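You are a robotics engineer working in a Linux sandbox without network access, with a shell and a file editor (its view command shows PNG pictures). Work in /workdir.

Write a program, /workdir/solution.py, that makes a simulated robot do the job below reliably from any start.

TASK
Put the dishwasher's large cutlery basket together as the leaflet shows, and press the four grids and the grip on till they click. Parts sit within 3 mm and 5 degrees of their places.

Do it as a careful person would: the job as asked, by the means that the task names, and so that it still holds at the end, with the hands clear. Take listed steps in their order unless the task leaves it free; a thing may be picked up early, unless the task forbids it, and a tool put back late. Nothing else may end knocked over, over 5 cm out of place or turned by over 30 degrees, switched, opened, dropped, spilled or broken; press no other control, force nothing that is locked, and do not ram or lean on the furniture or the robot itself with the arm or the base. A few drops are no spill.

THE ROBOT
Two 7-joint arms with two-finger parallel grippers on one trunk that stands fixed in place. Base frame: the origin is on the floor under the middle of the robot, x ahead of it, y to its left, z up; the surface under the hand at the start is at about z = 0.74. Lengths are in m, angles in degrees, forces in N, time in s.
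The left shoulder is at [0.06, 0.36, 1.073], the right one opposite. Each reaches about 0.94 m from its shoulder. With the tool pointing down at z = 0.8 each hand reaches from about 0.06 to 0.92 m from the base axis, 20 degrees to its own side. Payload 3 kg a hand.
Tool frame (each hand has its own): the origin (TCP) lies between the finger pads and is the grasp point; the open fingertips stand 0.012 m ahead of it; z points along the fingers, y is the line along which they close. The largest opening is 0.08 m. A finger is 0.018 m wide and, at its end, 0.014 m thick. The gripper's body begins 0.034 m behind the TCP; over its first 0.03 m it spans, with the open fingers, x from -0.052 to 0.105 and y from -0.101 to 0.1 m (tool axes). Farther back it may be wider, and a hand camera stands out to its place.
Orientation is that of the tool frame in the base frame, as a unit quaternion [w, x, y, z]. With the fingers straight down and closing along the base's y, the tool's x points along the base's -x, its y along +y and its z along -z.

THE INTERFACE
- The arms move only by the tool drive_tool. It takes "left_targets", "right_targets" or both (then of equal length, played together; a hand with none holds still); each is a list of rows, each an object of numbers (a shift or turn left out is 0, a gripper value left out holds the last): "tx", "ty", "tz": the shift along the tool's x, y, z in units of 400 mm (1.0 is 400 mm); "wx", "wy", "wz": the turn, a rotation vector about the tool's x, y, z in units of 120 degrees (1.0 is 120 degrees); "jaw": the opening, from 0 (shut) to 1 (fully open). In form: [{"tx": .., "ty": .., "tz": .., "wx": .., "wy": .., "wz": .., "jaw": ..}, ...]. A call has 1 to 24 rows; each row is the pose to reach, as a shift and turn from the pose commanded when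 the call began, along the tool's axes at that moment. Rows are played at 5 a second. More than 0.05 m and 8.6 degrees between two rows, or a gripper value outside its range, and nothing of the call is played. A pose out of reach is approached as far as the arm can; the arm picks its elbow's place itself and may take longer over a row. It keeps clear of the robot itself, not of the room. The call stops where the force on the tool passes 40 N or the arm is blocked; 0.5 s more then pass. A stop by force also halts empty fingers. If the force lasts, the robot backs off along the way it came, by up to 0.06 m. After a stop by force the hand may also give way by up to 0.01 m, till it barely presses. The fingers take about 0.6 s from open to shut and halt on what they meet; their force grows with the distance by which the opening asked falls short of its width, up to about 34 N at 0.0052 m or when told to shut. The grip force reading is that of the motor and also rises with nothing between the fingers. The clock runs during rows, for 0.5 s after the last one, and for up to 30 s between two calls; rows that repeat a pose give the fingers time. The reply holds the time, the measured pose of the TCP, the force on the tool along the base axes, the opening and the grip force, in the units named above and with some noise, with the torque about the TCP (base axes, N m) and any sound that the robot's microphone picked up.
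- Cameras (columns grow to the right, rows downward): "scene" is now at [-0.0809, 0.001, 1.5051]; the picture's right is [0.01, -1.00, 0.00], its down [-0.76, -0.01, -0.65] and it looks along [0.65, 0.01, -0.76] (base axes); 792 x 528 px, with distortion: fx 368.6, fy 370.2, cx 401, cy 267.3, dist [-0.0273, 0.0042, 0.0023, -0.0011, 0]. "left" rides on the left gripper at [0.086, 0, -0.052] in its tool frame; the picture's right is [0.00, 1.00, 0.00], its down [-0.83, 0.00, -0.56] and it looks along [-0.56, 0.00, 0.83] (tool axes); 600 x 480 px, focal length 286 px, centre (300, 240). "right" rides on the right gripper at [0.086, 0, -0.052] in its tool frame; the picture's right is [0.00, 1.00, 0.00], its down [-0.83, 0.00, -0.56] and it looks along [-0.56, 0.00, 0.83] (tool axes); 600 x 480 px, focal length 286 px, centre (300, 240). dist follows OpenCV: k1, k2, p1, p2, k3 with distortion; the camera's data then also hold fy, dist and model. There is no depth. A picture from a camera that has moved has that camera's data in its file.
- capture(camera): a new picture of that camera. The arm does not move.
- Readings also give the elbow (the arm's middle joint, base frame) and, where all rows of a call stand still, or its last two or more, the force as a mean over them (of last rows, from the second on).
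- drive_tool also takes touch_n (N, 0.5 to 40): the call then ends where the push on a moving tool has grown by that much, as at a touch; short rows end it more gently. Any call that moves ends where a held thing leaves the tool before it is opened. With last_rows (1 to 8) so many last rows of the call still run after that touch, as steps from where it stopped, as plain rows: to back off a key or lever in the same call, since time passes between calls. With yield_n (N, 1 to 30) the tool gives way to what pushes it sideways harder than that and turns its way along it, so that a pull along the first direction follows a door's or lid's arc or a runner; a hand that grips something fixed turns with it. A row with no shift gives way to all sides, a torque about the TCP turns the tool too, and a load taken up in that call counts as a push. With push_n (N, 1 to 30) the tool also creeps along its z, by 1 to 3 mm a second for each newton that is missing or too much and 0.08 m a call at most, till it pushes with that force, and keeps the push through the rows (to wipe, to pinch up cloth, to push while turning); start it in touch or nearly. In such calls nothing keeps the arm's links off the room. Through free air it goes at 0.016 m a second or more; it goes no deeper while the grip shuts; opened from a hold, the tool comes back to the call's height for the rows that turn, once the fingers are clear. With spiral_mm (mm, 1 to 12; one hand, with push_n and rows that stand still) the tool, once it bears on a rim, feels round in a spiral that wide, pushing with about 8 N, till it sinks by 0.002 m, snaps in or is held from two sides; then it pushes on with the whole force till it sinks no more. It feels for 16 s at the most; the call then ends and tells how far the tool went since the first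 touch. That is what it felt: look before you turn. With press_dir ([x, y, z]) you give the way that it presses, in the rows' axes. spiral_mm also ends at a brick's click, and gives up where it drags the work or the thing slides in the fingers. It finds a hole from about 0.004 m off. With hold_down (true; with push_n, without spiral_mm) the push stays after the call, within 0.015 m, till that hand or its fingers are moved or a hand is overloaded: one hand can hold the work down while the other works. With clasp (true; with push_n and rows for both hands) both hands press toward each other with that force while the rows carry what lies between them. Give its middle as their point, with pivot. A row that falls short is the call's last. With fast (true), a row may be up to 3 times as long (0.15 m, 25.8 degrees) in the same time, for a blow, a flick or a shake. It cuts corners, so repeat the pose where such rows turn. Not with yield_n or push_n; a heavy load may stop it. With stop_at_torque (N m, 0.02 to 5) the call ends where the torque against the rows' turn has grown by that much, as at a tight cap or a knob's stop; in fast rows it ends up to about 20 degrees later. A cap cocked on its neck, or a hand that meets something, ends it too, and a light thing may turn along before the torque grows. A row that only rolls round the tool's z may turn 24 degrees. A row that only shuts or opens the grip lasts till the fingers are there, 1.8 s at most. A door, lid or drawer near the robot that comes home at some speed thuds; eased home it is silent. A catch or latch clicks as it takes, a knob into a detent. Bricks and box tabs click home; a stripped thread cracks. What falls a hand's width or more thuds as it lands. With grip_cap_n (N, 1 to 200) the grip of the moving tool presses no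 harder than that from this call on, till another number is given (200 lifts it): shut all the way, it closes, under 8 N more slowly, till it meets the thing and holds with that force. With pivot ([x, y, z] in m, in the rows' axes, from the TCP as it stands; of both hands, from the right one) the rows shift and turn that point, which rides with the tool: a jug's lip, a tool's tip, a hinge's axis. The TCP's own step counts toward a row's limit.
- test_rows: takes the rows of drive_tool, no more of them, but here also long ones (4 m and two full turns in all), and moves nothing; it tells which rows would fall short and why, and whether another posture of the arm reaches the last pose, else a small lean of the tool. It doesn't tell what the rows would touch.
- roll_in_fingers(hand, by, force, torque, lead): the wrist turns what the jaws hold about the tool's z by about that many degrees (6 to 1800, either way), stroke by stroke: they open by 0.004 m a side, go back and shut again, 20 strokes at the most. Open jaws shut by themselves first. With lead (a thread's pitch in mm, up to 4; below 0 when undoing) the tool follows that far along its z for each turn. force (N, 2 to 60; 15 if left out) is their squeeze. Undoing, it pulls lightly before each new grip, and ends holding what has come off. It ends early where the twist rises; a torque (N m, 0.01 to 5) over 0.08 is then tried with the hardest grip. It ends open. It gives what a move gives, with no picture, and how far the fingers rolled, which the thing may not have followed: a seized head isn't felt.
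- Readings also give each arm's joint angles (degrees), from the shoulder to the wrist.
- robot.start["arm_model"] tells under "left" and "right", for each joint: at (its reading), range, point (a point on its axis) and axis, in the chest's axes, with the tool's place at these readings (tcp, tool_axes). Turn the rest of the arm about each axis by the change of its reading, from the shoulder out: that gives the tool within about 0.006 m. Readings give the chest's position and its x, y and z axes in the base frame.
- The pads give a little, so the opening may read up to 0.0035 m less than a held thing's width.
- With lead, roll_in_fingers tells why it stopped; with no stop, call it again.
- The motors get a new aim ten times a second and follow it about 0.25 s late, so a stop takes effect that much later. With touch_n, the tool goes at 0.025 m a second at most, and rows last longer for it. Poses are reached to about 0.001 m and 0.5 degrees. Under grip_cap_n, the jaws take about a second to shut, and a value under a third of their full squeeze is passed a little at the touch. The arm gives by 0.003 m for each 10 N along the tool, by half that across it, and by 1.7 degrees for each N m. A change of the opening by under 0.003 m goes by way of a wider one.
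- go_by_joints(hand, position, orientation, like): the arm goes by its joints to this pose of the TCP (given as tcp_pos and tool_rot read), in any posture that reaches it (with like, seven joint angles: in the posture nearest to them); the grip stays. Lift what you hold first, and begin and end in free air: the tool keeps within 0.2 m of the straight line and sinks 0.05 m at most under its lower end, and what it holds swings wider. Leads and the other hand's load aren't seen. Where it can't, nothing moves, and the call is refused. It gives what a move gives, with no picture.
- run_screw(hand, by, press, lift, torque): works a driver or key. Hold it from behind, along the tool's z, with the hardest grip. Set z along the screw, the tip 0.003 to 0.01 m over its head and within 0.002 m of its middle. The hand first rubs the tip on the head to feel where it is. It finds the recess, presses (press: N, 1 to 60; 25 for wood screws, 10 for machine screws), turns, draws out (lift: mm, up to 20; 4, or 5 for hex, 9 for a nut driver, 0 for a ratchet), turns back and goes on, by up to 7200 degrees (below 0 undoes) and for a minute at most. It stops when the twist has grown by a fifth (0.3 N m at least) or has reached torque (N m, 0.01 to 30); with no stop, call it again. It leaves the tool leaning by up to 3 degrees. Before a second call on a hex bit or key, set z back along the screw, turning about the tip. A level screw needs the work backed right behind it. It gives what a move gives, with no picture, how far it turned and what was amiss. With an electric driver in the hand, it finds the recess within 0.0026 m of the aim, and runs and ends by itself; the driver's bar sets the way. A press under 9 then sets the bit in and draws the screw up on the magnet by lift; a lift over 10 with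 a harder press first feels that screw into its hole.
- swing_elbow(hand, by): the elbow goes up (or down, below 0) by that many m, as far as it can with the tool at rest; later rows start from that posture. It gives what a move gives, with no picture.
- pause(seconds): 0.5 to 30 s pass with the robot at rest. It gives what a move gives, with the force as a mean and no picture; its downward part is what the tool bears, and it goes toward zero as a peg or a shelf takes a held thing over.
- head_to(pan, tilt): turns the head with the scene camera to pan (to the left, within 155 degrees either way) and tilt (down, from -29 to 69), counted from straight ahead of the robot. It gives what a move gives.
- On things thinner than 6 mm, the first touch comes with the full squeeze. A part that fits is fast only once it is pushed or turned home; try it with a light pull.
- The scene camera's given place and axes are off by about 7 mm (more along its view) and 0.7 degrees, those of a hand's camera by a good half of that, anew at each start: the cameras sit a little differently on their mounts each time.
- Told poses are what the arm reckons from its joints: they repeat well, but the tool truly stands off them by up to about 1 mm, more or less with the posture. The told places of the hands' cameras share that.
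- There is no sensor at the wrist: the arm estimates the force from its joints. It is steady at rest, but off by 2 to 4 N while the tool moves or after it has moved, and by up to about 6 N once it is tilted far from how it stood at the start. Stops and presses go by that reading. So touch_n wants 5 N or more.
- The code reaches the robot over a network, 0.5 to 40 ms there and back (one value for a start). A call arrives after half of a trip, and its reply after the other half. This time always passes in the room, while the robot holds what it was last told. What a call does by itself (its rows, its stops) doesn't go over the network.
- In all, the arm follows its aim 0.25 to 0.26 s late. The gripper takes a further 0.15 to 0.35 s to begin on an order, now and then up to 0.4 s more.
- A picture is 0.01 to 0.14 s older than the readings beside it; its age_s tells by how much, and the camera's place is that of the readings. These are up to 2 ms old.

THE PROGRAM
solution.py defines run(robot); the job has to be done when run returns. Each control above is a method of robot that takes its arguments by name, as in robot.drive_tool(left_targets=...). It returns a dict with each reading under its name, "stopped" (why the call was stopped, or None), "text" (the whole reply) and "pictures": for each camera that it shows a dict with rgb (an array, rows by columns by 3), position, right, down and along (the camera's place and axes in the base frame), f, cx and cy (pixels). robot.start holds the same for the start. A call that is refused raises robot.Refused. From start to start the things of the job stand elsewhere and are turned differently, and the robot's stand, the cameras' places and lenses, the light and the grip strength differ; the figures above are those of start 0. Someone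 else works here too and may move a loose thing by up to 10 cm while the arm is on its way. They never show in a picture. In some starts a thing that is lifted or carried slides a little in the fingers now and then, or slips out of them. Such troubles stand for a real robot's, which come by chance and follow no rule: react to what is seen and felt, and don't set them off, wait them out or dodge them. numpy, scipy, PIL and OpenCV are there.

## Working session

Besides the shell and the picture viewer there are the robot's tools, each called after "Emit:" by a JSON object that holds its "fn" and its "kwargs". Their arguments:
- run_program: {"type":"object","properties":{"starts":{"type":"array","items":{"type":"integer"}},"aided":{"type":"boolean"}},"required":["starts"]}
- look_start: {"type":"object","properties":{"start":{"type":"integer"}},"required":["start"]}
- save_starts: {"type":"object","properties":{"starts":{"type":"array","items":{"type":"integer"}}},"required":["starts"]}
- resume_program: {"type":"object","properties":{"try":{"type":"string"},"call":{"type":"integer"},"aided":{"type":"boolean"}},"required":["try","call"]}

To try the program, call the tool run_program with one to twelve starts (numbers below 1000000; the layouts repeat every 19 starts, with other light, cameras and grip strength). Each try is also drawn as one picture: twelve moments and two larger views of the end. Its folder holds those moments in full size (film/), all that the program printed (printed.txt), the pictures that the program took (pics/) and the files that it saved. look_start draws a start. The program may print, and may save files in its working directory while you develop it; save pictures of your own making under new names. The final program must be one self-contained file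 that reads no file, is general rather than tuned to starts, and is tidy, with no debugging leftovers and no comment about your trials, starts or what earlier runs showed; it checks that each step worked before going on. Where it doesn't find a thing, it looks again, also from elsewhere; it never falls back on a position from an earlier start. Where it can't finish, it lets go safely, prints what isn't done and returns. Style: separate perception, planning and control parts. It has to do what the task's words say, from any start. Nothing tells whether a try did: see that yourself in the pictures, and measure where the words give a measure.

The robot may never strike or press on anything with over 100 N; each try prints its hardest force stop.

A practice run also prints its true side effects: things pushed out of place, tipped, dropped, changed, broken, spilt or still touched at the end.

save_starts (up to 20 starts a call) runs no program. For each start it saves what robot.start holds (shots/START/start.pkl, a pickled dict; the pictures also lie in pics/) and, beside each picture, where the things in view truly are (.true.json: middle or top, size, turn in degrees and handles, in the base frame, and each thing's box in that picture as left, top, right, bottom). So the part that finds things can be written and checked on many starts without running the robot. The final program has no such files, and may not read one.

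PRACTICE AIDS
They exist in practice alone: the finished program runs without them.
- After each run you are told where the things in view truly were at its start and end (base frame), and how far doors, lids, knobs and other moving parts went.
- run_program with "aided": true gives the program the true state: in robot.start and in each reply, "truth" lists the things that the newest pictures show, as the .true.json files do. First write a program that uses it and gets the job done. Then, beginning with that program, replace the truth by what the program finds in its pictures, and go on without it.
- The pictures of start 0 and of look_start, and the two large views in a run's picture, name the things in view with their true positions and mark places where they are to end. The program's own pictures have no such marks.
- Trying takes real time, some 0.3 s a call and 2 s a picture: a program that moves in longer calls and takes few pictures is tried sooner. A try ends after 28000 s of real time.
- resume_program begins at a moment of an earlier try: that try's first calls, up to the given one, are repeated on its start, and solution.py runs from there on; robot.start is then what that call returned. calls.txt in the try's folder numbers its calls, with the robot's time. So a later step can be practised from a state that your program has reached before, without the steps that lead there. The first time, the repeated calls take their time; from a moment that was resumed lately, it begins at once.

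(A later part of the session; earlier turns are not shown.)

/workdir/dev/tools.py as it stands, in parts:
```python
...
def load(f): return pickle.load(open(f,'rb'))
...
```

Emit:
{"fn": "run_program", "kwargs": {"starts": [132,133,134,135,136,137,138,139,140,141,142,143]}}

```text
start 132: the program ran to its end; ended at 561 s after 330 calls; force stops 0; side effects: none; picture: runs/039_start132/film.png
truly, at the start (base frame, m): large cutlery basket middle [0.545, 0.024, 0.786], turned 113.0 degrees; handle wall middle [0.546, 0.375, 0.808], turned -101.0 degrees; small divider middle [0.65, 0.411, 0.788], turned -101.0 degrees; small divider middle [0.629, 0.303, 0.788], turned -101.0 degrees; small divider middle [0.743, 0.393, 0.788], turned -101.0 degrees; small divider middle [0.722, 0.285, 0.788], turned -101.0 degrees; spoon grid middle [0.714, -0.141, 0.752], turned 78.0 degrees; spoon grid middle [0.545, -0.388, 0.758], turned 173.0 degrees; spoon grid middle [0.701, -0.506, 0.756], turned -87.0 degrees; spoon grid middle [0.797, -0.378, 0.756], turned -70.0 degrees; handle grip middle [0.816, -0.477, 0.752], turned -56.0 degrees; parts tray middle [0.649, 0.355, 0.754], turned -101.0 degrees; parts tray middle [0.684, -0.424, 0.746], turned -92.0 degrees
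truly, at the end (base frame, m): large cutlery basket middle [0.547, 0.025, 0.786], turned 114.0 degrees; handle wall middle [0.547, 0.025, 0.808], turned 114.0 degrees; small divider middle [0.534, -0.021, 0.788], turned -156.0 degrees; small divider middle [0.591, 0.004, 0.788], turned 24.0 degrees; small divider middle [0.503, 0.046, 0.788], turned -156.0 degrees; small divider middle [0.561, 0.072, 0.788], turned 24.0 degrees; spoon grid middle [0.488, 0.08, 0.838], turned 114.0 degrees; spoon grid middle [0.605, -0.03, 0.838], turned -66.0 degrees; spoon grid middle [0.546, 0.105, 0.838], turned 113.0 degrees; spoon grid middle [0.548, -0.055, 0.838], turned 114.0 degrees; handle grip middle [0.547, 0.025, 0.87], turned 114.0 degrees
truly, parts that move: teal mailer left inner wall turns from 90 (shut) to 0 (open) degrees: 0 at the start, 0 to 0 on the way, 0 at the end
Trying again: the fingers didn't get hold of the grid.
Trying again: a grid isn't where it was.
Trying again: the fingers didn't get hold of the grip.
The basket is put together.

start 133: the program ran to its end; ended at 553 s after 299 calls; force stops 0; side effects: none; picture: runs/039_start133/film.png
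truly, at the start (base frame, m): large cutlery basket middle [0.533, 0.048, 0.786], turned -33.0 degrees; handle wall middle [0.534, 0.379, 0.808], turned -87.0 degrees; small divider middle [0.626, 0.439, 0.788], turned -87.0 degrees; small divider middle [0.631, 0.329, 0.788], turned -87.0 degrees; small divider middle [0.721, 0.444, 0.788], turned -87.0 degrees; small divider middle [0.726, 0.334, 0.788], turned -87.0 degrees; spoon grid middle [0.77, -0.174, 0.756], turned -93.0 degrees; spoon grid middle [0.688, -0.294, 0.756], turned 169.0 degrees; spoon grid middle [0.619, -0.386, 0.756], turned -7.0 degrees; spoon grid middle [0.489, -0.346, 0.756], turned 5.0 degrees; handle grip middle [0.799, -0.321, 0.752], turned 29.0 degrees; parts tray middle [0.677, -0.327, 0.746], turned -89.0 degrees; parts tray middle [0.639, 0.385, 0.754], turned -87.0 degrees
truly, at the end (base frame, m): large cutlery basket middle [0.534, 0.049, 0.786], turned -34.0 degrees; handle wall middle [0.534, 0.049, 0.808], turned -34.0 degrees; small divider middle [0.486, 0.044, 0.788], turned -125.0 degrees; small divider middle [0.582, 0.055, 0.788], turned -124.0 degrees; small divider middle [0.521, 0.096, 0.788], turned -124.0 degrees; small divider middle [0.547, 0.003, 0.788], turned -124.0 degrees; spoon grid middle [0.455, 0.064, 0.838], turned -34.0 degrees; spoon grid middle [0.49, 0.117, 0.838], turned 146.0 degrees; spoon grid middle [0.578, -0.018, 0.838], turned 146.0 degrees; spoon grid middle [0.613, 0.034, 0.838], turned 145.0 degrees; handle grip middle [0.534, 0.049, 0.87], turned -34.0 degrees; dish soap bar middle [0.605, -0.7, 0.748], turned -87.0 degrees; parts tray middle [0.639, 0.385, 0.754], turned -87.0 degrees
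The basket is put together.

start 134: the program ran to its end; ended at 603 s after 332 calls; force stops 0; side effects: none; picture: runs/039_start134/film.png
truly, at the start (base frame, m): large cutlery basket middle [0.536, 0.075, 0.786], turned 9.0 degrees; handle wall middle [0.527, 0.416, 0.808], turned -97.0 degrees; small divider middle [0.628, 0.459, 0.788], turned -97.0 degrees; small divider middle [0.615, 0.35, 0.788], turned -97.0 degrees; small divider middle [0.722, 0.448, 0.788], turned -97.0 degrees; small divider middle [0.709, 0.339, 0.788], turned -97.0 degrees; spoon grid middle [0.752, -0.173, 0.755], turned 60.0 degrees; spoon grid middle [0.612, -0.077, 0.752], turned 98.0 degrees; spoon grid middle [0.775, -0.385, 0.757], turned 119.0 degrees; spoon grid middle [0.454, -0.242, 0.755], turned 135.0 degrees; handle grip middle [0.889, -0.24, 0.748], turned -111.0 degrees; parts tray middle [0.653, -0.337, 0.746], turned -93.0 degrees; parts tray middle [0.631, 0.404, 0.754], turned -97.0 degrees; cutlery basket leaflet middle [0.925, 0.028, 0.873], turned -89.0 degrees
truly, at the end (base frame, m): large cutlery basket middle [0.536, 0.075, 0.786], turned 10.0 degrees; handle wall middle [0.536, 0.075, 0.808], turned -171.0 degrees; small divider middle [0.505, 0.038, 0.788], turned 100.0 degrees; small divider middle [0.578, 0.051, 0.788], turned -80.0 degrees; small divider middle [0.568, 0.112, 0.788], turned 99.0 degrees; small divider middle [0.495, 0.1, 0.788], turned -80.0 degrees; spoon grid middle [0.604, 0.119, 0.838], turned -170.0 degrees; spoon grid middle [0.459, 0.094, 0.838], turned 10.0 degrees; spoon grid middle [0.614, 0.056, 0.838], turned 9.0 degrees; spoon grid middle [0.469, 0.032, 0.838], turned -170.0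 degrees; handle grip middle [0.912, -0.248, 0.747], turned -112.0 degrees; parts tray middle [0.631, 0.404, 0.754], turned -97.0 degrees; dish soap bar middle [0.605, -0.7, 0.748], turned -87.0 degrees
Trying again: the grip slipped out of the right hand.
Trying again: a grip isn't where it was.
Trying again: a grip isn't where it was.
Trying again: a grip isn't where it was.
Trying again: a grip isn't where it was.
Trying again: a grip isn't where it was.
Trying again: a grip isn't where it was.
Trying again: a grip isn't where it was.
Trying again: a grip isn't where it was.
Trying again: a grip isn't where it was.
Trying again: a grip isn't where it was.
Not fitted: grip (a grip isn't where it was).

start 135: the program ran to its end; ended at 538 s after 298 calls; force stops 0; side effects: none; picture: runs/039_start135/film.png
truly, at the start (base frame, m): large cutlery basket middle [0.62, -0.025, 0.786], turned -161.0 degrees; handle wall middle [0.522, 0.282, 0.808], turned -85.0 degrees; small divider middle [0.612, 0.345, 0.788], turned -85.0 degrees; small divider middle [0.622, 0.236, 0.788], turned -85.0 degrees; small divider middle [0.707, 0.354, 0.788], turned -85.0 degrees; small divider middle [0.717, 0.244, 0.788], turned -85.0 degrees; spoon grid middle [0.533, -0.407, 0.758], turned 85.0 degrees; spoon grid middle [0.845, -0.447, 0.758], turned -56.0 degrees; spoon grid middle [0.476, -0.267, 0.752], turned -132.0 degrees; spoon grid middle [0.606, -0.522, 0.756], turned 42.0 degrees; handle grip middle [0.758, -0.55, 0.752], turned -142.0 degrees; parts tray middle [0.627, 0.291, 0.754], turned -85.0 degrees; parts tray middle [0.674, -0.461, 0.746], turned -93.0 degrees
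truly, at the end (base frame, m): large cutlery basket middle [0.616, -0.027, 0.786], turned -161.0 degrees; handle wall middle [0.617, -0.027, 0.808], turned 19.0 degrees; small divider middle [0.662, -0.044, 0.788], turned -71.0 degrees; small divider middle [0.592, -0.069, 0.788], turned -71.0 degrees; small divider middle [0.641, 0.015, 0.788], turned -71.0 degrees; small divider middle [0.571, -0.009, 0.788], turned -70.0 degrees; spoon grid middle [0.696, -0.032, 0.838], turned 19.0 degrees; spoon grid middle [0.675, 0.027, 0.838], turned 19.0 degrees; spoon grid middle [0.557, -0.081, 0.838], turned -161.0 degrees; spoon grid middle [0.536, -0.021, 0.838], turned 20.0 degrees; handle grip middle [0.617, -0.027, 0.87], turned -160.0 degrees
The basket is put together.

start 136: the program ran to its end; ended at 505 s after 294 calls; force stops 0; side effects: none; picture: runs/039_start136/film.png
truly, at the start (base frame, m): large cutlery basket middle [0.622, 0.019, 0.786], turned -36.0 degrees; handle wall middle [0.593, 0.387, 0.808], turned -91.0 degrees; small divider middle [0.689, 0.44, 0.788], turned -91.0 degrees; small divider middle [0.687, 0.33, 0.788], turned -91.0 degrees; small divider middle [0.784, 0.438, 0.788], turned -91.0 degrees; small divider middle [0.782, 0.328, 0.788], turned -91.0 degrees; spoon grid middle [0.547, -0.191, 0.755], turned 58.0 degrees; spoon grid middle [0.663, -0.278, 0.757], turned 133.0 degrees; spoon grid middle [0.718, -0.458, 0.757], turned -163.0 degrees; spoon grid middle [0.593, -0.391, 0.756], turned 135.0 degrees; handle grip middle [0.83, -0.349, 0.752], turned -149.0 degrees; parts tray middle [0.706, -0.366, 0.746], turned -95.0 degrees; parts tray middle [0.698, 0.385, 0.754], turned -91.0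 degrees
truly, at the end (base frame, m): large cutlery basket middle [0.621, 0.021, 0.786], turned -36.0 degrees; handle wall middle [0.621, 0.021, 0.808], turned -36.0 degrees; small divider middle [0.573, 0.017, 0.788], turned -126.0 degrees; small divider middle [0.633, -0.027, 0.788], turned -126.0 degrees; small divider middle [0.61, 0.068, 0.788], turned -126.0 degrees; small divider middle [0.67, 0.024, 0.788], turned -126.0 degrees; spoon grid middle [0.663, -0.048, 0.838], turned 144.0 degrees; spoon grid middle [0.543, 0.038, 0.838], turned 144.0 degrees; spoon grid middle [0.699, 0.003, 0.838], turned -36.0 degrees; spoon grid middle [0.58, 0.089, 0.838], turned 144.0 degrees; handle grip middle [0.621, 0.021, 0.87], turned 145.0 degrees
truly, parts that move: teal mailer left inner wall turns from 90 (shut) to 0 (open) degrees: 0 at the start, 0 to 0 on the way, 0 at the end
The basket is put together.

start 137: the program ran to its end; ended at 547 s after 315 calls; force stops 0; side effects: none; picture: runs/039_start137/film.png
truly, at the start (base frame, m): large cutlery basket middle [0.679, -0.014, 0.786], turned -85.0 degrees; handle wall middle [0.528, 0.305, 0.808], turned -88.0 degrees; small divider middle [0.621, 0.364, 0.788], turned -88.0 degrees; small divider middle [0.625, 0.254, 0.788], turned -88.0 degrees; small divider middle [0.716, 0.368, 0.788], turned -88.0 degrees; small divider middle [0.72, 0.258, 0.788], turned -88.0 degrees; spoon grid middle [0.674, -0.243, 0.757], turned 67.0 degrees; spoon grid middle [0.476, 0.057, 0.752], turned -36.0 degrees; spoon grid middle [0.492, -0.315, 0.756], turned 96.0 degrees; spoon grid middle [0.653, -0.465, 0.758], turned 141.0 degrees; handle grip middle [0.522, -0.097,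 0.748], turned -7.0 degrees; parts tray middle [0.633, 0.309, 0.754], turned -88.0 degrees; parts tray middle [0.675, -0.332, 0.746], turned -92.0 degrees
truly, at the end (base frame, m): large cutlery basket middle [0.679, -0.012, 0.786], turned -84.0 degrees; handle wall middle [0.679, -0.013, 0.808], turned -85.0 degrees; small divider middle [0.706, 0.027, 0.788], turned 6.0 degrees; small divider middle [0.714, -0.046, 0.788], turned 6.0 degrees; small divider middle [0.643, 0.021, 0.788], turned 5.0 degrees; small divider middle [0.651, -0.052, 0.788], turned 5.0 degrees; spoon grid middle [0.655, -0.089, 0.838], turned 96.0 degrees; spoon grid middle [0.64, 0.058, 0.838], turned -84.0 degrees; spoon grid middle [0.703, 0.064, 0.838], turned 96.0 degrees; spoon grid middle [0.717, -0.083, 0.838], turned -84.0 degrees; handle grip middle [0.679, -0.013, 0.87], turned -84.0 degrees; dish soap bar middle [0.605, -0.7, 0.748], turned -87.0 degrees
truly, parts that move: teal mailer left inner wall turns from 90 (shut) to 0 (open) degrees: 0 at the start, 0 to 0 on the way, 0 at the end
The basket is put together.

start 138: the program ran to its end; ended at 549 s after 300 calls; force stops 0; side effects: none; picture: runs/039_start138/film.png
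truly, at the start (base frame, m): large cutlery basket middle [0.463, 0.021, 0.786], turned -24.0 degrees; handle wall middle [0.566, 0.428, 0.808], turned -97.0 degrees; small divider middle [0.668, 0.471, 0.788], turned -97.0 degrees; small divider middle [0.653, 0.362, 0.788], turned -97.0 degrees; small divider middle [0.762, 0.458, 0.788], turned -97.0 degrees; small divider middle [0.748, 0.349, 0.788], turned -97.0 degrees; spoon grid middle [0.688, -0.338, 0.756], turned 164.0 degrees; spoon grid middle [0.756, -0.205, 0.758], turned 152.0 degrees; spoon grid middle [0.646, -0.169, 0.755], turned -141.0 degrees; spoon grid middle [0.72, -0.463, 0.758], turned -145.0 degrees; handle grip middle [0.581, -0.354, 0.752], turned 155.0 degrees; parts tray middle [0.683, -0.334, 0.746], turned -91.0 degrees; parts tray middle [0.671, 0.415, 0.754], turned -97.0 degrees
truly, at the end (base frame, m): large cutlery basket middle [0.464, 0.022, 0.786], turned -24.0 degrees; handle wall middle [0.464, 0.023, 0.808], turned 156.0 degrees; small divider middle [0.51, 0.036, 0.788], turned 66.0 degrees; small divider middle [0.417, 0.009, 0.788], turned -114.0 degrees; small divider middle [0.484, -0.021, 0.788], turned 66.0 degrees; small divider middle [0.443, 0.066, 0.788], turned -114.0 degrees; spoon grid middle [0.518, -0.037, 0.838], turned -24.0 degrees; spoon grid middle [0.383, 0.024, 0.838], turned 156.0 degrees; spoon grid middle [0.544, 0.021, 0.838], turned -24.0 degrees; spoon grid middle [0.409, 0.081, 0.838], turned 156.0 degrees; handle grip middle [0.464, 0.023, 0.87], turned 156.0 degrees; dish soap bar middle [0.605, -0.7, 0.748], turned -87.0 degrees
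The basket is put together.

start 139: the program ran to its end; ended at 500 s after 305 calls; force stops 0; side effects: none; picture: runs/039_start139/film.png
truly, at the start (base frame, m): large cutlery basket middle [0.535, 0.018, 0.786], turned -152.0 degrees; handle wall middle [0.577, 0.362, 0.808], turned -88.0 degrees; small divider middle [0.671, 0.42, 0.788], turned -88.0 degrees; small divider middle [0.674, 0.311, 0.788], turned -88.0 degrees; small divider middle [0.766, 0.424, 0.788], turned -88.0 degrees; small divider middle [0.769, 0.314, 0.788], turned -88.0 degrees; spoon grid middle [0.513, -0.317, 0.755], turned 47.0 degrees; spoon grid middle [0.578, -0.154, 0.752], turned 128.0 degrees; spoon grid middle [0.689, -0.458, 0.756], turned -100.0 degrees; spoon grid middle [0.728, -0.064, 0.752], turned -7.0 degrees; handle grip middle [0.607, -0.375, 0.752], turned 145.0 degrees; parts tray middle [0.682, 0.366, 0.754], turned -88.0 degrees; parts tray middle [0.703, -0.401, 0.746], turned -100.0 degrees
truly, at the end (base frame, m): large cutlery basket middle [0.534, 0.019, 0.786], turned -152.0 degrees; handle wall middle [0.534, 0.019, 0.808], turned 28.0 degrees; small divider middle [0.582, 0.009, 0.788], turned -62.0 degrees; small divider middle [0.516, -0.027, 0.788], turned -62.0 degrees; small divider middle [0.552, 0.064, 0.788], turned -62.0 degrees; small divider middle [0.487, 0.029, 0.788], turned -62.0 degrees; spoon grid middle [0.484, -0.044, 0.838], turned 28.0 degrees; spoon grid middle [0.584, 0.081, 0.838], turned 28.0 degrees; spoon grid middle [0.614, 0.026, 0.838], turned -152.0 degrees; spoon grid middle [0.454, 0.012, 0.838], turned 28.0 degrees; handle grip middle [0.534, 0.019, 0.87], turned -151.0 degrees
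The basket is put together.

start 140: the program ran to its end; ended at 567 s after 303 calls; force stops 0; side effects: none; picture: runs/039_start140/film.png
truly, at the start (base frame, m): large cutlery basket middle [0.65, -0.012, 0.786], turned -119.0 degrees; handle wall middle [0.582, 0.38, 0.808], turned -94.0 degrees; small divider middle [0.681, 0.428, 0.788], turned -94.0 degrees; small divider middle [0.673, 0.318, 0.788], turned -94.0 degrees; small divider middle [0.776, 0.421, 0.788], turned -94.0 degrees; small divider middle [0.768, 0.312, 0.788], turned -94.0 degrees; spoon grid middle [0.796, -0.296, 0.756], turned 4.0 degrees; spoon grid middle [0.694, -0.226, 0.755], turned -83.0 degrees; spoon grid middle [0.557, -0.323, 0.758], turned 60.0 degrees; spoon grid middle [0.604, -0.472, 0.757], turned -163.0 degrees; handle grip middle [0.696, -0.432, 0.752], turned -97.0 degrees; parts tray middle [0.722, -0.392, 0.746], turned -88.0 degrees; parts tray middle [0.687, 0.373, 0.754], turned -94.0 degrees
truly, at the end (base frame, m): large cutlery basket middle [0.649, -0.016, 0.786], turned -120.0 degrees; handle wall middle [0.649, -0.016, 0.808], turned -120.0 degrees; small divider middle [0.64, 0.032, 0.788], turned 150.0 degrees; small divider middle [0.658, -0.064, 0.788], turned -30.0 degrees; small divider middle [0.695, 0.001, 0.788], turned -30.0 degrees; small divider middle [0.603, -0.032, 0.788], turned -30.0 degrees; spoon grid middle [0.639, -0.095, 0.838], turned 60.0 degrees; spoon grid middle [0.658, 0.064, 0.838], turned -119.0 degrees; spoon grid middle [0.713, 0.033, 0.838], turned 60.0 degrees; spoon grid middle [0.585, -0.064, 0.838], turned -120.0 degrees; handle grip middle [0.649, -0.016, 0.87], turned -119.0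 degrees
truly, parts that move: teal mailer left inner wall turns from 90 (shut) to 0 (open) degrees: 0 at the start, 0 to 0 on the way, 0 at the end
The basket is put together.

start 141: the program ran to its end; ended at 1010 s after 261 calls; force stops 0; side effects: none; picture: runs/039_start141/film.png
truly, at the start (base frame, m): large cutlery basket middle [0.702, -0.066, 0.786], turned -80.0 degrees; handle wall middle [0.634, 0.312, 0.808], turned -93.0 degrees; small divider middle [0.732, 0.362, 0.788], turned -93.0 degrees; small divider middle [0.726, 0.252, 0.788], turned -93.0 degrees; small divider middle [0.827, 0.356, 0.788], turned -93.0 degrees; small divider middle [0.821, 0.247, 0.788], turned -93.0 degrees; spoon grid middle [0.868, -0.467, 0.758], turned 5.0 degrees; spoon grid middle [0.552, -0.122, 0.752], turned -117.0 degrees; spoon grid middle [0.658, -0.521, 0.756], turned 99.0 degrees; spoon grid middle [0.544, -0.514, 0.756], turned -1.0 degrees; handle grip middle [0.502, -0.237, 0.748], turned -111.0 degrees; parts tray middle [0.726, -0.434, 0.746], turned -89.0 degrees; parts tray middle [0.739, 0.306, 0.754], turned -93.0 degrees; cutlery basket leaflet middle [0.928, -0.072, 0.873], turned -91.0 degrees
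truly, at the end (base frame, m): large cutlery basket middle [0.703, -0.068, 0.786], turned -80.0 degrees; handle wall middle [0.702, -0.068, 0.808], turned -80.0 degrees; small divider middle [0.74, -0.099, 0.788], turned 10.0 degrees; small divider middle [0.678, -0.11, 0.788], turned 9.0 degrees; small divider middle [0.727, -0.026, 0.788], turned 9.0 degrees; small divider middle [0.652, 0.047, 0.768], turned -80.0 degrees; spoon grid middle [0.857, -0.467, 0.758], turned 0.0 degrees; spoon grid middle [0.527, -0.122, 0.752], turned -117.0 degrees; spoon grid middle [0.655, -0.521, 0.756], turned 99.0 degrees; spoon grid middle [0.542, -0.514, 0.756], turned 0.0 degrees; handle grip middle [0.502, -0.237, 0.748], turned -111.0 degrees
truly, parts that move: door lever turns from 0 (shut) to 40 (open) degrees: -0 at the start, -0 to -0 on the way, -0 at the end
Trying again: the divider slipped out of the left hand.
Trying again: a divider isn't where it was.
Trying again: a divider isn't where it was.
Trying again: the divider can't be got at.
Trying again: the divider can't be got at.
Trying again: a divider isn't where it was.
Trying again: a divider isn't where it was.
Trying again: a divider isn't where it was.
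Trying again: a divider isn't where it was.
Trying again: a divider isn't where it was.
Trying again: a divider isn't where it was.
Not fitted: divider, grid, grid, grid, grid, grip (the divider had to be dragged into the open).

start 142: the program ran to its end; ended at 639 s after 319 calls; force stops 0; side effects: none; picture: runs/039_start142/film.png
truly, at the start (base frame, m): large cutlery basket middle [0.644, 0.096, 0.786], turned -6.0 degrees; handle wall middle [0.607, 0.436, 0.808], turned -79.0 degrees; small divider middle [0.69, 0.508, 0.788], turned -79.0 degrees; small divider middle [0.711, 0.4, 0.788], turned -79.0 degrees; small divider middle [0.783, 0.526, 0.788], turned -79.0 degrees; small divider middle [0.804, 0.418, 0.788], turned -79.0 degrees; spoon grid middle [0.765, -0.232, 0.757], turned 77.0 degrees; spoon grid middle [0.701, -0.356, 0.756], turned 95.0 degrees; spoon grid middle [0.826, -0.405, 0.756], turned 0.0 degrees; spoon grid middle [0.607, -0.098, 0.752], turned 84.0 degrees; handle grip middle [0.441, -0.324, 0.748], turned 68.0 degrees; parts tray middle [0.71, 0.456, 0.754], turned -79.0 degrees; parts tray middle [0.744, -0.32, 0.746], turned -91.0 degrees; cutlery basket leaflet middle [0.944, 0.061, 0.873], turned -95.0 degrees
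truly, at the end (base frame, m): large cutlery basket middle [0.643, 0.097, 0.786], turned -6.0 degrees; handle wall middle [0.643, 0.097, 0.808], turned -6.0 degrees; small divider middle [0.61, 0.132, 0.788], turned -96.0 degrees; small divider middle [0.683, 0.125, 0.788], turned -96.0 degrees; small divider middle [0.603, 0.069, 0.788], turned -96.0 degrees; small divider middle [0.677, 0.062, 0.788], turned -96.0 degrees; spoon grid middle [0.573, 0.136, 0.838], turned -6.0 degrees; spoon grid middle [0.567, 0.074, 0.838], turned -6.0 degrees; spoon grid middle [0.713, 0.058, 0.838], turned 174.0 degrees; spoon grid middle [0.72, 0.121, 0.838], turned 174.0 degrees; handle grip middle [0.643, 0.097, 0.87], turned 174.0 degrees
Trying again: the fingers didn't get hold of the grid.
Trying again: a grid isn't where it was.
The basket is put together.

start 143: the program ran to its end; ended at 757 s after 415 calls; force stops 0; side effects: cutlery divider2 on the floor; picture: runs/039_start143/film.png
truly, at the start (base frame, m): large cutlery basket middle [0.755, 0.006, 0.786], turned 97.0 degrees; handle wall middle [0.611, 0.357, 0.808], turned -94.0 degrees; small divider middle [0.709, 0.405, 0.788], turned -94.0 degrees; small divider middle [0.701, 0.295, 0.788], turned -94.0 degrees; small divider middle [0.804, 0.397, 0.788], turned -94.0 degrees; small divider middle [0.796, 0.288, 0.788], turned -94.0 degrees; spoon grid middle [0.833, -0.338, 0.756], turned 36.0 degrees; spoon grid middle [0.548, 0.034, 0.752], turned -43.0 degrees; spoon grid middle [0.541, -0.271, 0.755], turned 38.0 degrees; spoon grid middle [0.541, -0.427, 0.755], turned 53.0 degrees; handle grip middle [0.645, -0.371, 0.752], turned -24.0 degrees; parts tray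 middle [0.741, -0.4, 0.746], turned -92.0 degrees; parts tray middle [0.715, 0.349, 0.754], turned -94.0 degrees
truly, at the end (base frame, m): large cutlery basket middle [0.754, 0.006, 0.786], turned 97.0 degrees; handle wall middle [0.754, 0.006, 0.808], turned -83.0 degrees; small divider middle [0.718, 0.039, 0.788], turned 7.0 degrees; small divider middle [0.727, -0.035, 0.788], turned 7.0 degrees; small divider middle [0.781, 0.046, 0.788], turned 7.0 degrees; spoon grid middle [0.731, -0.071, 0.838], turned 96.0 degrees; spoon grid middle [0.714, 0.076, 0.838], turned -83.0 degrees; spoon grid middle [0.794, -0.064, 0.838], turned 97.0 degrees; spoon grid middle [0.776, 0.083, 0.838], turned -84.0 degrees; handle grip middle [0.754, 0.006, 0.87], turned 96.0 degrees
Trying again: the handle wall slipped out of the left hand.
Trying again: the divider slipped out of the left hand.
Trying again: the left hand didn't get through: it fell short.
Trying again: the divider slipped out of the left hand.
The basket is put together.
```

```bash
cd /workdir
ls runs/039_start143 runs/039_start143/film; ls runs/039_start143/pics | head -150 | tr '\n' ' '; cat dev/offl.py
```

```text
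runs/039_start143:
calls.txt
film
film.png
pics
printed.txt
solution.py

runs/039_start143/film:
00_0s.png
01_27s.png
02_69s.png
03_99s.png
04_157s.png
05_199s.png
06_269s.png
07_339s.png
08_440s.png
09_521s.png
10_645s.png
11_757s.png
000_left.json 000_left.png 000_right.json 000_right.png 000_scene.json 000_scene.png 006_scene.json 006_scene.png 010_right.json 010_right.png 014_right.json 014_right.png 018_right.json 018_right.png 021_right.json 021_right.png 025_right.json 025_right.png 028_right.json 028_right.png 032_left.json 032_left.png 036_left.json 036_left.png 039_left.json 039_left.png 045_left.json 045_left.png 049_left.json 049_left.png 053_left.json 053_left.png 057_left.json 057_left.png 066_left.json 066_left.png 070_left.json 070_left.png 073_left.json 073_left.png 089_right.json 089_right.png 090_left.json 090_left.png 094_right.json 094_right.png 095_left.json 095_left.png 100_right.json 100_right.png 101_left.json 101_left.png 106_right.json 106_right.png 107_left.json 107_left.png 110_left.json 110_left.png 114_left.json 114_left.png 117_left.json 117_left.png 137_left.json 137_left.png 141_left.json 141_left.png 144_left.json 144_left.png 179_right.json 179_right.png 180_left.json 180_left.png 183_left.json 183_left.png 186_left.json 186_left.png 197_right.json 197_right.png 198_left.json 198_left.png 205_right.json 205_right.png 206_left.json 206_left.png 209_left.json 209_left.png 212_left.json 212_left.png 223_right.json 223_right.png 224_left.json 224_left.png 231_right.json 231_right.png 232_left.json 232_left.png 235_left.json 235_left.png 238_left.json 238_left.png 252_left.json 252_left.png 256_left.json 256_left.png 259_left.json 259_left.png 282_left.json 282_left.png 283_right.json 283_right.png 290_left.json 290_left.png 291_right.json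 291_right.png 295_right.json 295_right.png 298_right.json 298_right.png 301_right.json 301_right.png 304_right.json 304_right.png 314_left.json 314_left.png 315_right.json 315_right.png 324_right.json 324_right.png 327_right.json 327_right.png 340_left.json 340_left.png 341_right.json 341_right.png 349_right.json 349_right.png 353_right.json 353_right.png 370_left.json 370_left.png 373_left.json 373_left.png 384_right.json 384_right.png 385_left.json 385_left.png 393_right.json 393_right.png 396_right.json 396_right.png # offline replay of pictures from runs without the harness
exec(open('/workdir/dev/tools.py').read())
import json
_track=track; VERB=[True]
def track(pictures,kind,pose,*a,**k):
    b=_track(pictures,kind,pose,*a,**k)
    if VERB[0]: print('      track',kind.name,vec(inverse(pose)@b.pose),'%.2f/%.2f/%d'%(b.support,b.weakest,b.count))
    return b
_fit=fit; last=[]
def fit(p,b,*a):
    o=_fit(p,b,*a); last[:]=[x for x in b if x.estimate.sigma is not None]; return o
class Run:
    def __init__(s,name):
        s.d='/workdir/runs/%s/pics/'%name; s.mount={k:Estimate(np.eye(4)) for k in SIDES}; cache='/tmp/cal_%s.pkl'%name
        if not os.path.exists(cache):
            VERB[0]=False; S=Scene(); names=sorted(os.path.basename(f)[:-4] for f in glob.glob(s.d+'*.png'))[4:]
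            S.measure_basket(s.pic(names[0])[0],anywhere=True)
            for side in ('right','left'):
                ns=[n for n in names[1:9] if side in n][:4]
                print(ns,S.calibrate(s.mount[side],[s.pic(n)[0] for n in ns]),vec(s.mount[side].pose))
            pickle.dump(({k:(m.pose,m.error) for k,m in s.mount.items()},S.basket.pose),open(cache,'wb')); VERB[0]=True
        m,s.basket=load(cache)
        for k in m: s.mount[k].pose,s.mount[k].error=m[k]
    def pic(s,n):
        j=json.load(open(s.d+n+'.json')); j['rgb']=np.ascontiguousarray(cv2.imread(s.d+n+'.png')[...,::-1]); p=Picture(j,s.mount[n[4:]]); t=p.told@inverse(CAMERA)
        p.blinds=[Body(fingers(.08),Estimate(t)),Body(KNUCKLES,Estimate(t))]; return p,t
    def pair(s,own,obs,gap):
        (a,ta),(b,tb)=s.pic(own),s.pic(obs)
        for p,t,g,t2,g2 in ((a,ta,gap,tb,.08),(b,tb,.08,ta,gap)):
            p.blinds=[Body(x,Estimate(q)) for x,q in ((fingers(g),t),(KNUCKLES,t),(fingers(g2),t2),(PALM,t2))]
        return [a,b],ta
    def scene(s,n,flip=0):
        S=Scene(); S.basket=Thing(BASKET,s.basket@turn('z',180*flip)); S.fitted=STEPS[:n]; return S
def q(): return ['%.2f/%.2f/%d'%(x.support,x.weakest,x.count) for x in last]
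```

View /workdir/runs/039_start143/film.png

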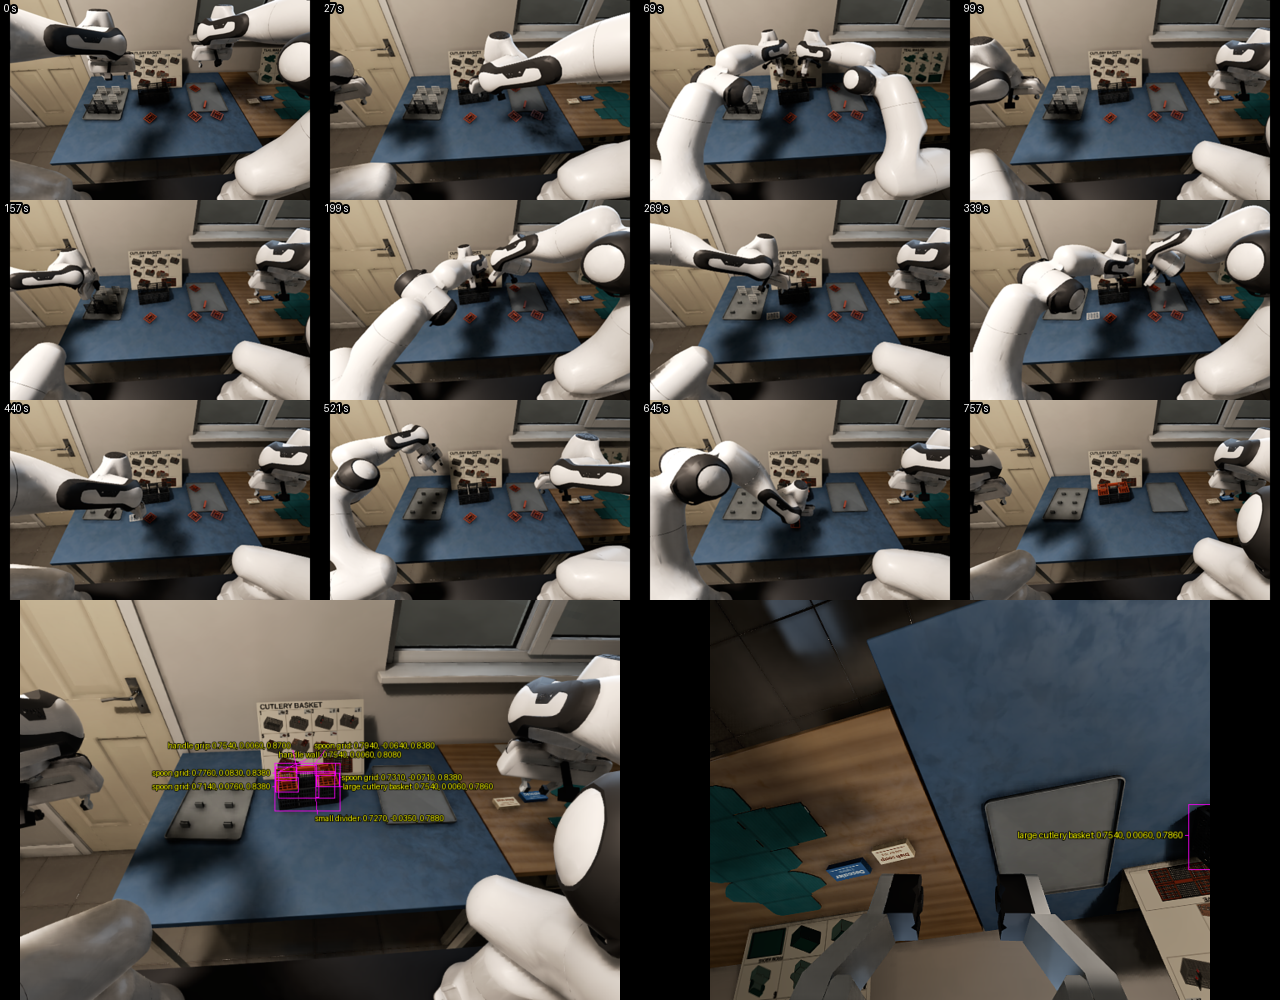

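```bash
cd /workdir/runs/039_start143; sed -n '57,92p;117,146p;238,296p' calls.txt | awk '{printf "%s %s %s; ", $1,$2,substr($4,1,5)}'; echo; cat > /tmp/sh.py <<'EOF'
import cv2,sys,json,numpy as np
d=sys.argv[1]; ims=[]
for n in sys.argv[3:]:
    im=cv2.imread(d+'/pics/'+n+'.png')[::-1,::-1]; im=np.ascontiguousarray((255*(im/255.)**.7).astype(np.uint8))
    j=json.load(open(d+'/pics/'+n+'.json')); cv2.putText(im,n+' '+str(np.round(j['position'],2)),(5,20),0,.6,(0,255,255),2); ims.append(im)
c=int(sys.argv[2])
while len(ims)%c: ims.append(0*ims[0])
cv2.imwrite('/workdir/pics/a.png',np.vstack([np.hstack(ims[i:i+c]) for i in range(0,len(ims),c)]))
EOF
cp /tmp/sh.py /workdir/dev/sh.py; python3 /tmp/sh.py . 3 238_left 252_left 256_left 259_left 282_left 283_right 290_left 291_right 295_right
```

```text
57 148.8 captu; 58 150.9 test_; 59 153.2 drive; 60 153.2 captu; 61 156.7 test_; 62 158.1 drive; 63 160.4 drive; 64 161.5 drive; 65 162.6 drive; 66 162.6 test_; 67 162.7 test_; 68 162.7 test_; 69 162.7 test_; 70 162.7 test_; 71 168.6 drive; 72 168.7 test_; 73 172.2 drive; 74 172.2 captu; 75 172.2 captu; 76 177.5 test_; 77 178.8 drive; 78 178.8 captu; 79 178.8 captu; 80 184.4 test_; 81 187.3 drive; 82 189.1 drive; 83 189.1 captu; 84 189.1 captu; 85 197.9 drive; 86 199.4 drive; 87 200.5 drive; 88 200.6 captu; 89 200.6 captu; 90 203.7 test_; 91 207.4 drive; 92 207.4 captu; 117 269.2 test_; 118 271.5 drive; 119 271.5 captu; 120 272.4 test_; 121 274.9 drive; 122 274.9 captu; 123 276.5 test_; 124 277.9 drive; 125 280.2 drive; 126 281.3 drive; 127 282.5 drive; 128 282.5 test_; 129 282.5 test_; 130 282.6 test_; 131 282.6 test_; 132 282.6 test_; 133 282.6 test_; 134 282.7 test_; 135 288.1 drive; 136 289.6 drive; 137 289.7 test_; 138 289.7 test_; 139 289.7 test_; 140 289.7 test_; 141 289.7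 test_; 142 289.8 test_; 143 289.8 test_; 144 289.8 test_; 145 289.9 test_; 146 289.9 test_; 238 457.1 test_; 239 460.2 drive; 240 461.6 drive; 241 463.7 drive; 242 464.8 drive; 243 465.9 drive; 244 467.2 drive; 245 467.3 test_; 246 471.2 drive; 247 471.2 test_; 248 473.7 drive; 249 473.8 test_; 250 478.3 drive; 251 478.3 captu; 252 478.3 captu; 253 494.0 test_; 254 496.9 drive; 255 500.8 drive; 256 501.7 drive; 257 502.8 drive; 258 502.9 captu; 259 502.9 captu; 260 517.3 test_; 261 521.3 drive; 262 521.3 captu; 263 522.4 test_; 264 524.6 drive; 265 524.6 captu; 266 525.7 test_; 267 527.4 drive; 268 527.4 captu; 269 527.8 test_; 270 530.1 drive; 271 530.1 captu; 272 531.0 test_; 273 532.4 drive; 274 534.7 drive; 275 535.8 drive; 276 537.0 drive; 277 537.0 test_; 278 540.7 drive; 279 540.7 test_; 280 543.6 drive; 281 543.7 captu; 282 543.7 captu; 283 548.2 test_; 284 551.1 drive; 285 553.8 drive; 286 555.3 drive; 287 556.5 drive; 288 556.5 test_; 289 560.8 drive; 290 560.8 captu; 291 561.3 test_; 292 563.4 drive; 293 563.4 captu; 294 564.1 test_; 295 565.5 drive; 296 567.8 drive; 
```

View /workdir/pics/a.png

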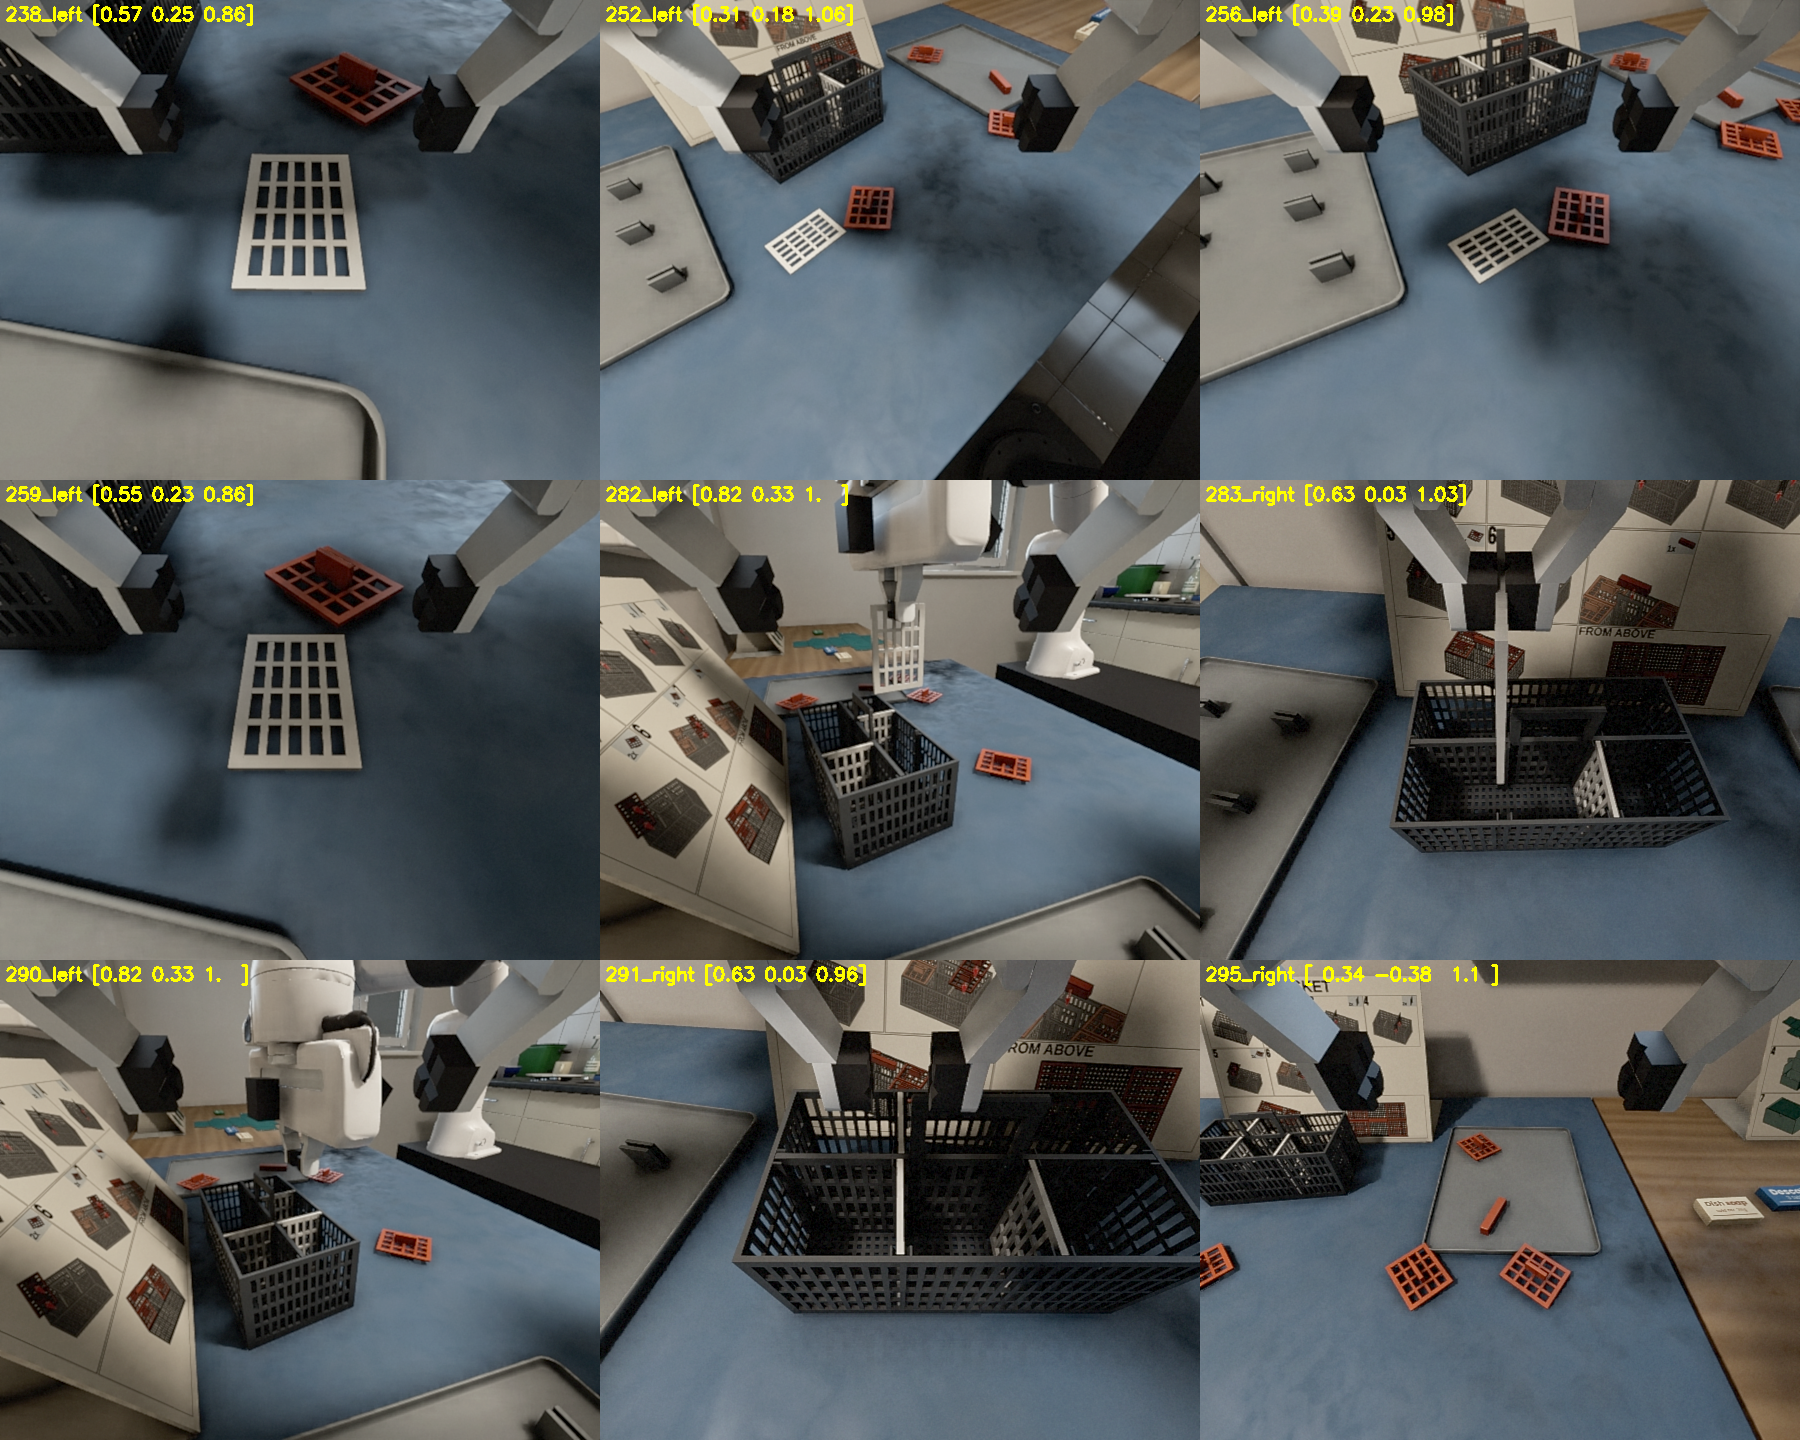

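```bash
cd /workdir/runs/039_start143; sed -n '86,200p' calls.txt | grep -v test_ | awk '{printf "%s %s %s; ", $1,$2,substr($4,1,5)}'; echo; python3 /tmp/sh.py . 4 106_right 107_left 110_left 114_left 117_left 137_left 141_left 144_left 179_right 180_left 183_left 186_left; python3 -c "
import cv2
a=cv2.imread('/workdir/pics/a.png'); cv2.imwrite('/workdir/pics/a.png',cv2.resize(a,None,fx=.8,fy=.8,interpolation=cv2.INTER_AREA))"
```

```text
86 199.4 drive; 87 200.5 drive; 88 200.6 captu; 89 200.6 captu; 91 207.4 drive; 92 207.4 captu; 94 217.5 drive; 95 217.6 captu; 97 220.9 drive; 98 220.9 captu; 100 223.7 drive; 101 226.0 drive; 102 227.1 drive; 103 228.2 drive; 107 231.6 drive; 113 237.0 drive; 115 239.2 drive; 116 239.2 captu; 118 271.5 drive; 119 271.5 captu; 121 274.9 drive; 122 274.9 captu; 124 277.9 drive; 125 280.2 drive; 126 281.3 drive; 127 282.5 drive; 135 288.1 drive; 136 289.6 drive; 147 294.4 drive; 148 295.6 go_by; 150 301.7 drive; 151 302.9 drive; 152 304.0 drive; 154 307.5 drive; 155 307.5 captu; 156 307.5 captu; 158 315.0 drive; 159 315.0 captu; 161 318.0 drive; 162 318.0 captu; 164 321.0 drive; 165 323.3 drive; 166 324.4 drive; 167 325.5 drive; 169 330.2 drive; 171 331.6 drive; 172 331.6 captu; 173 331.6 captu; 175 338.7 drive; 176 342.6 drive; 177 343.7 drive; 178 344.8 drive; 179 344.9 captu; 180 344.9 captu; 182 351.4 drive; 183 351.4 captu; 185 354.7 drive; 186 354.7 captu; 188 357.6 drive; 189 360.0 drive; 190 361.1 drive; 191 362.2 drive; 193 367.0 drive; 195 368.4 drive; 196 368.4 captu; 197 368.4 captu; 199 376.2 drive; 200 380.2 drive; 
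```

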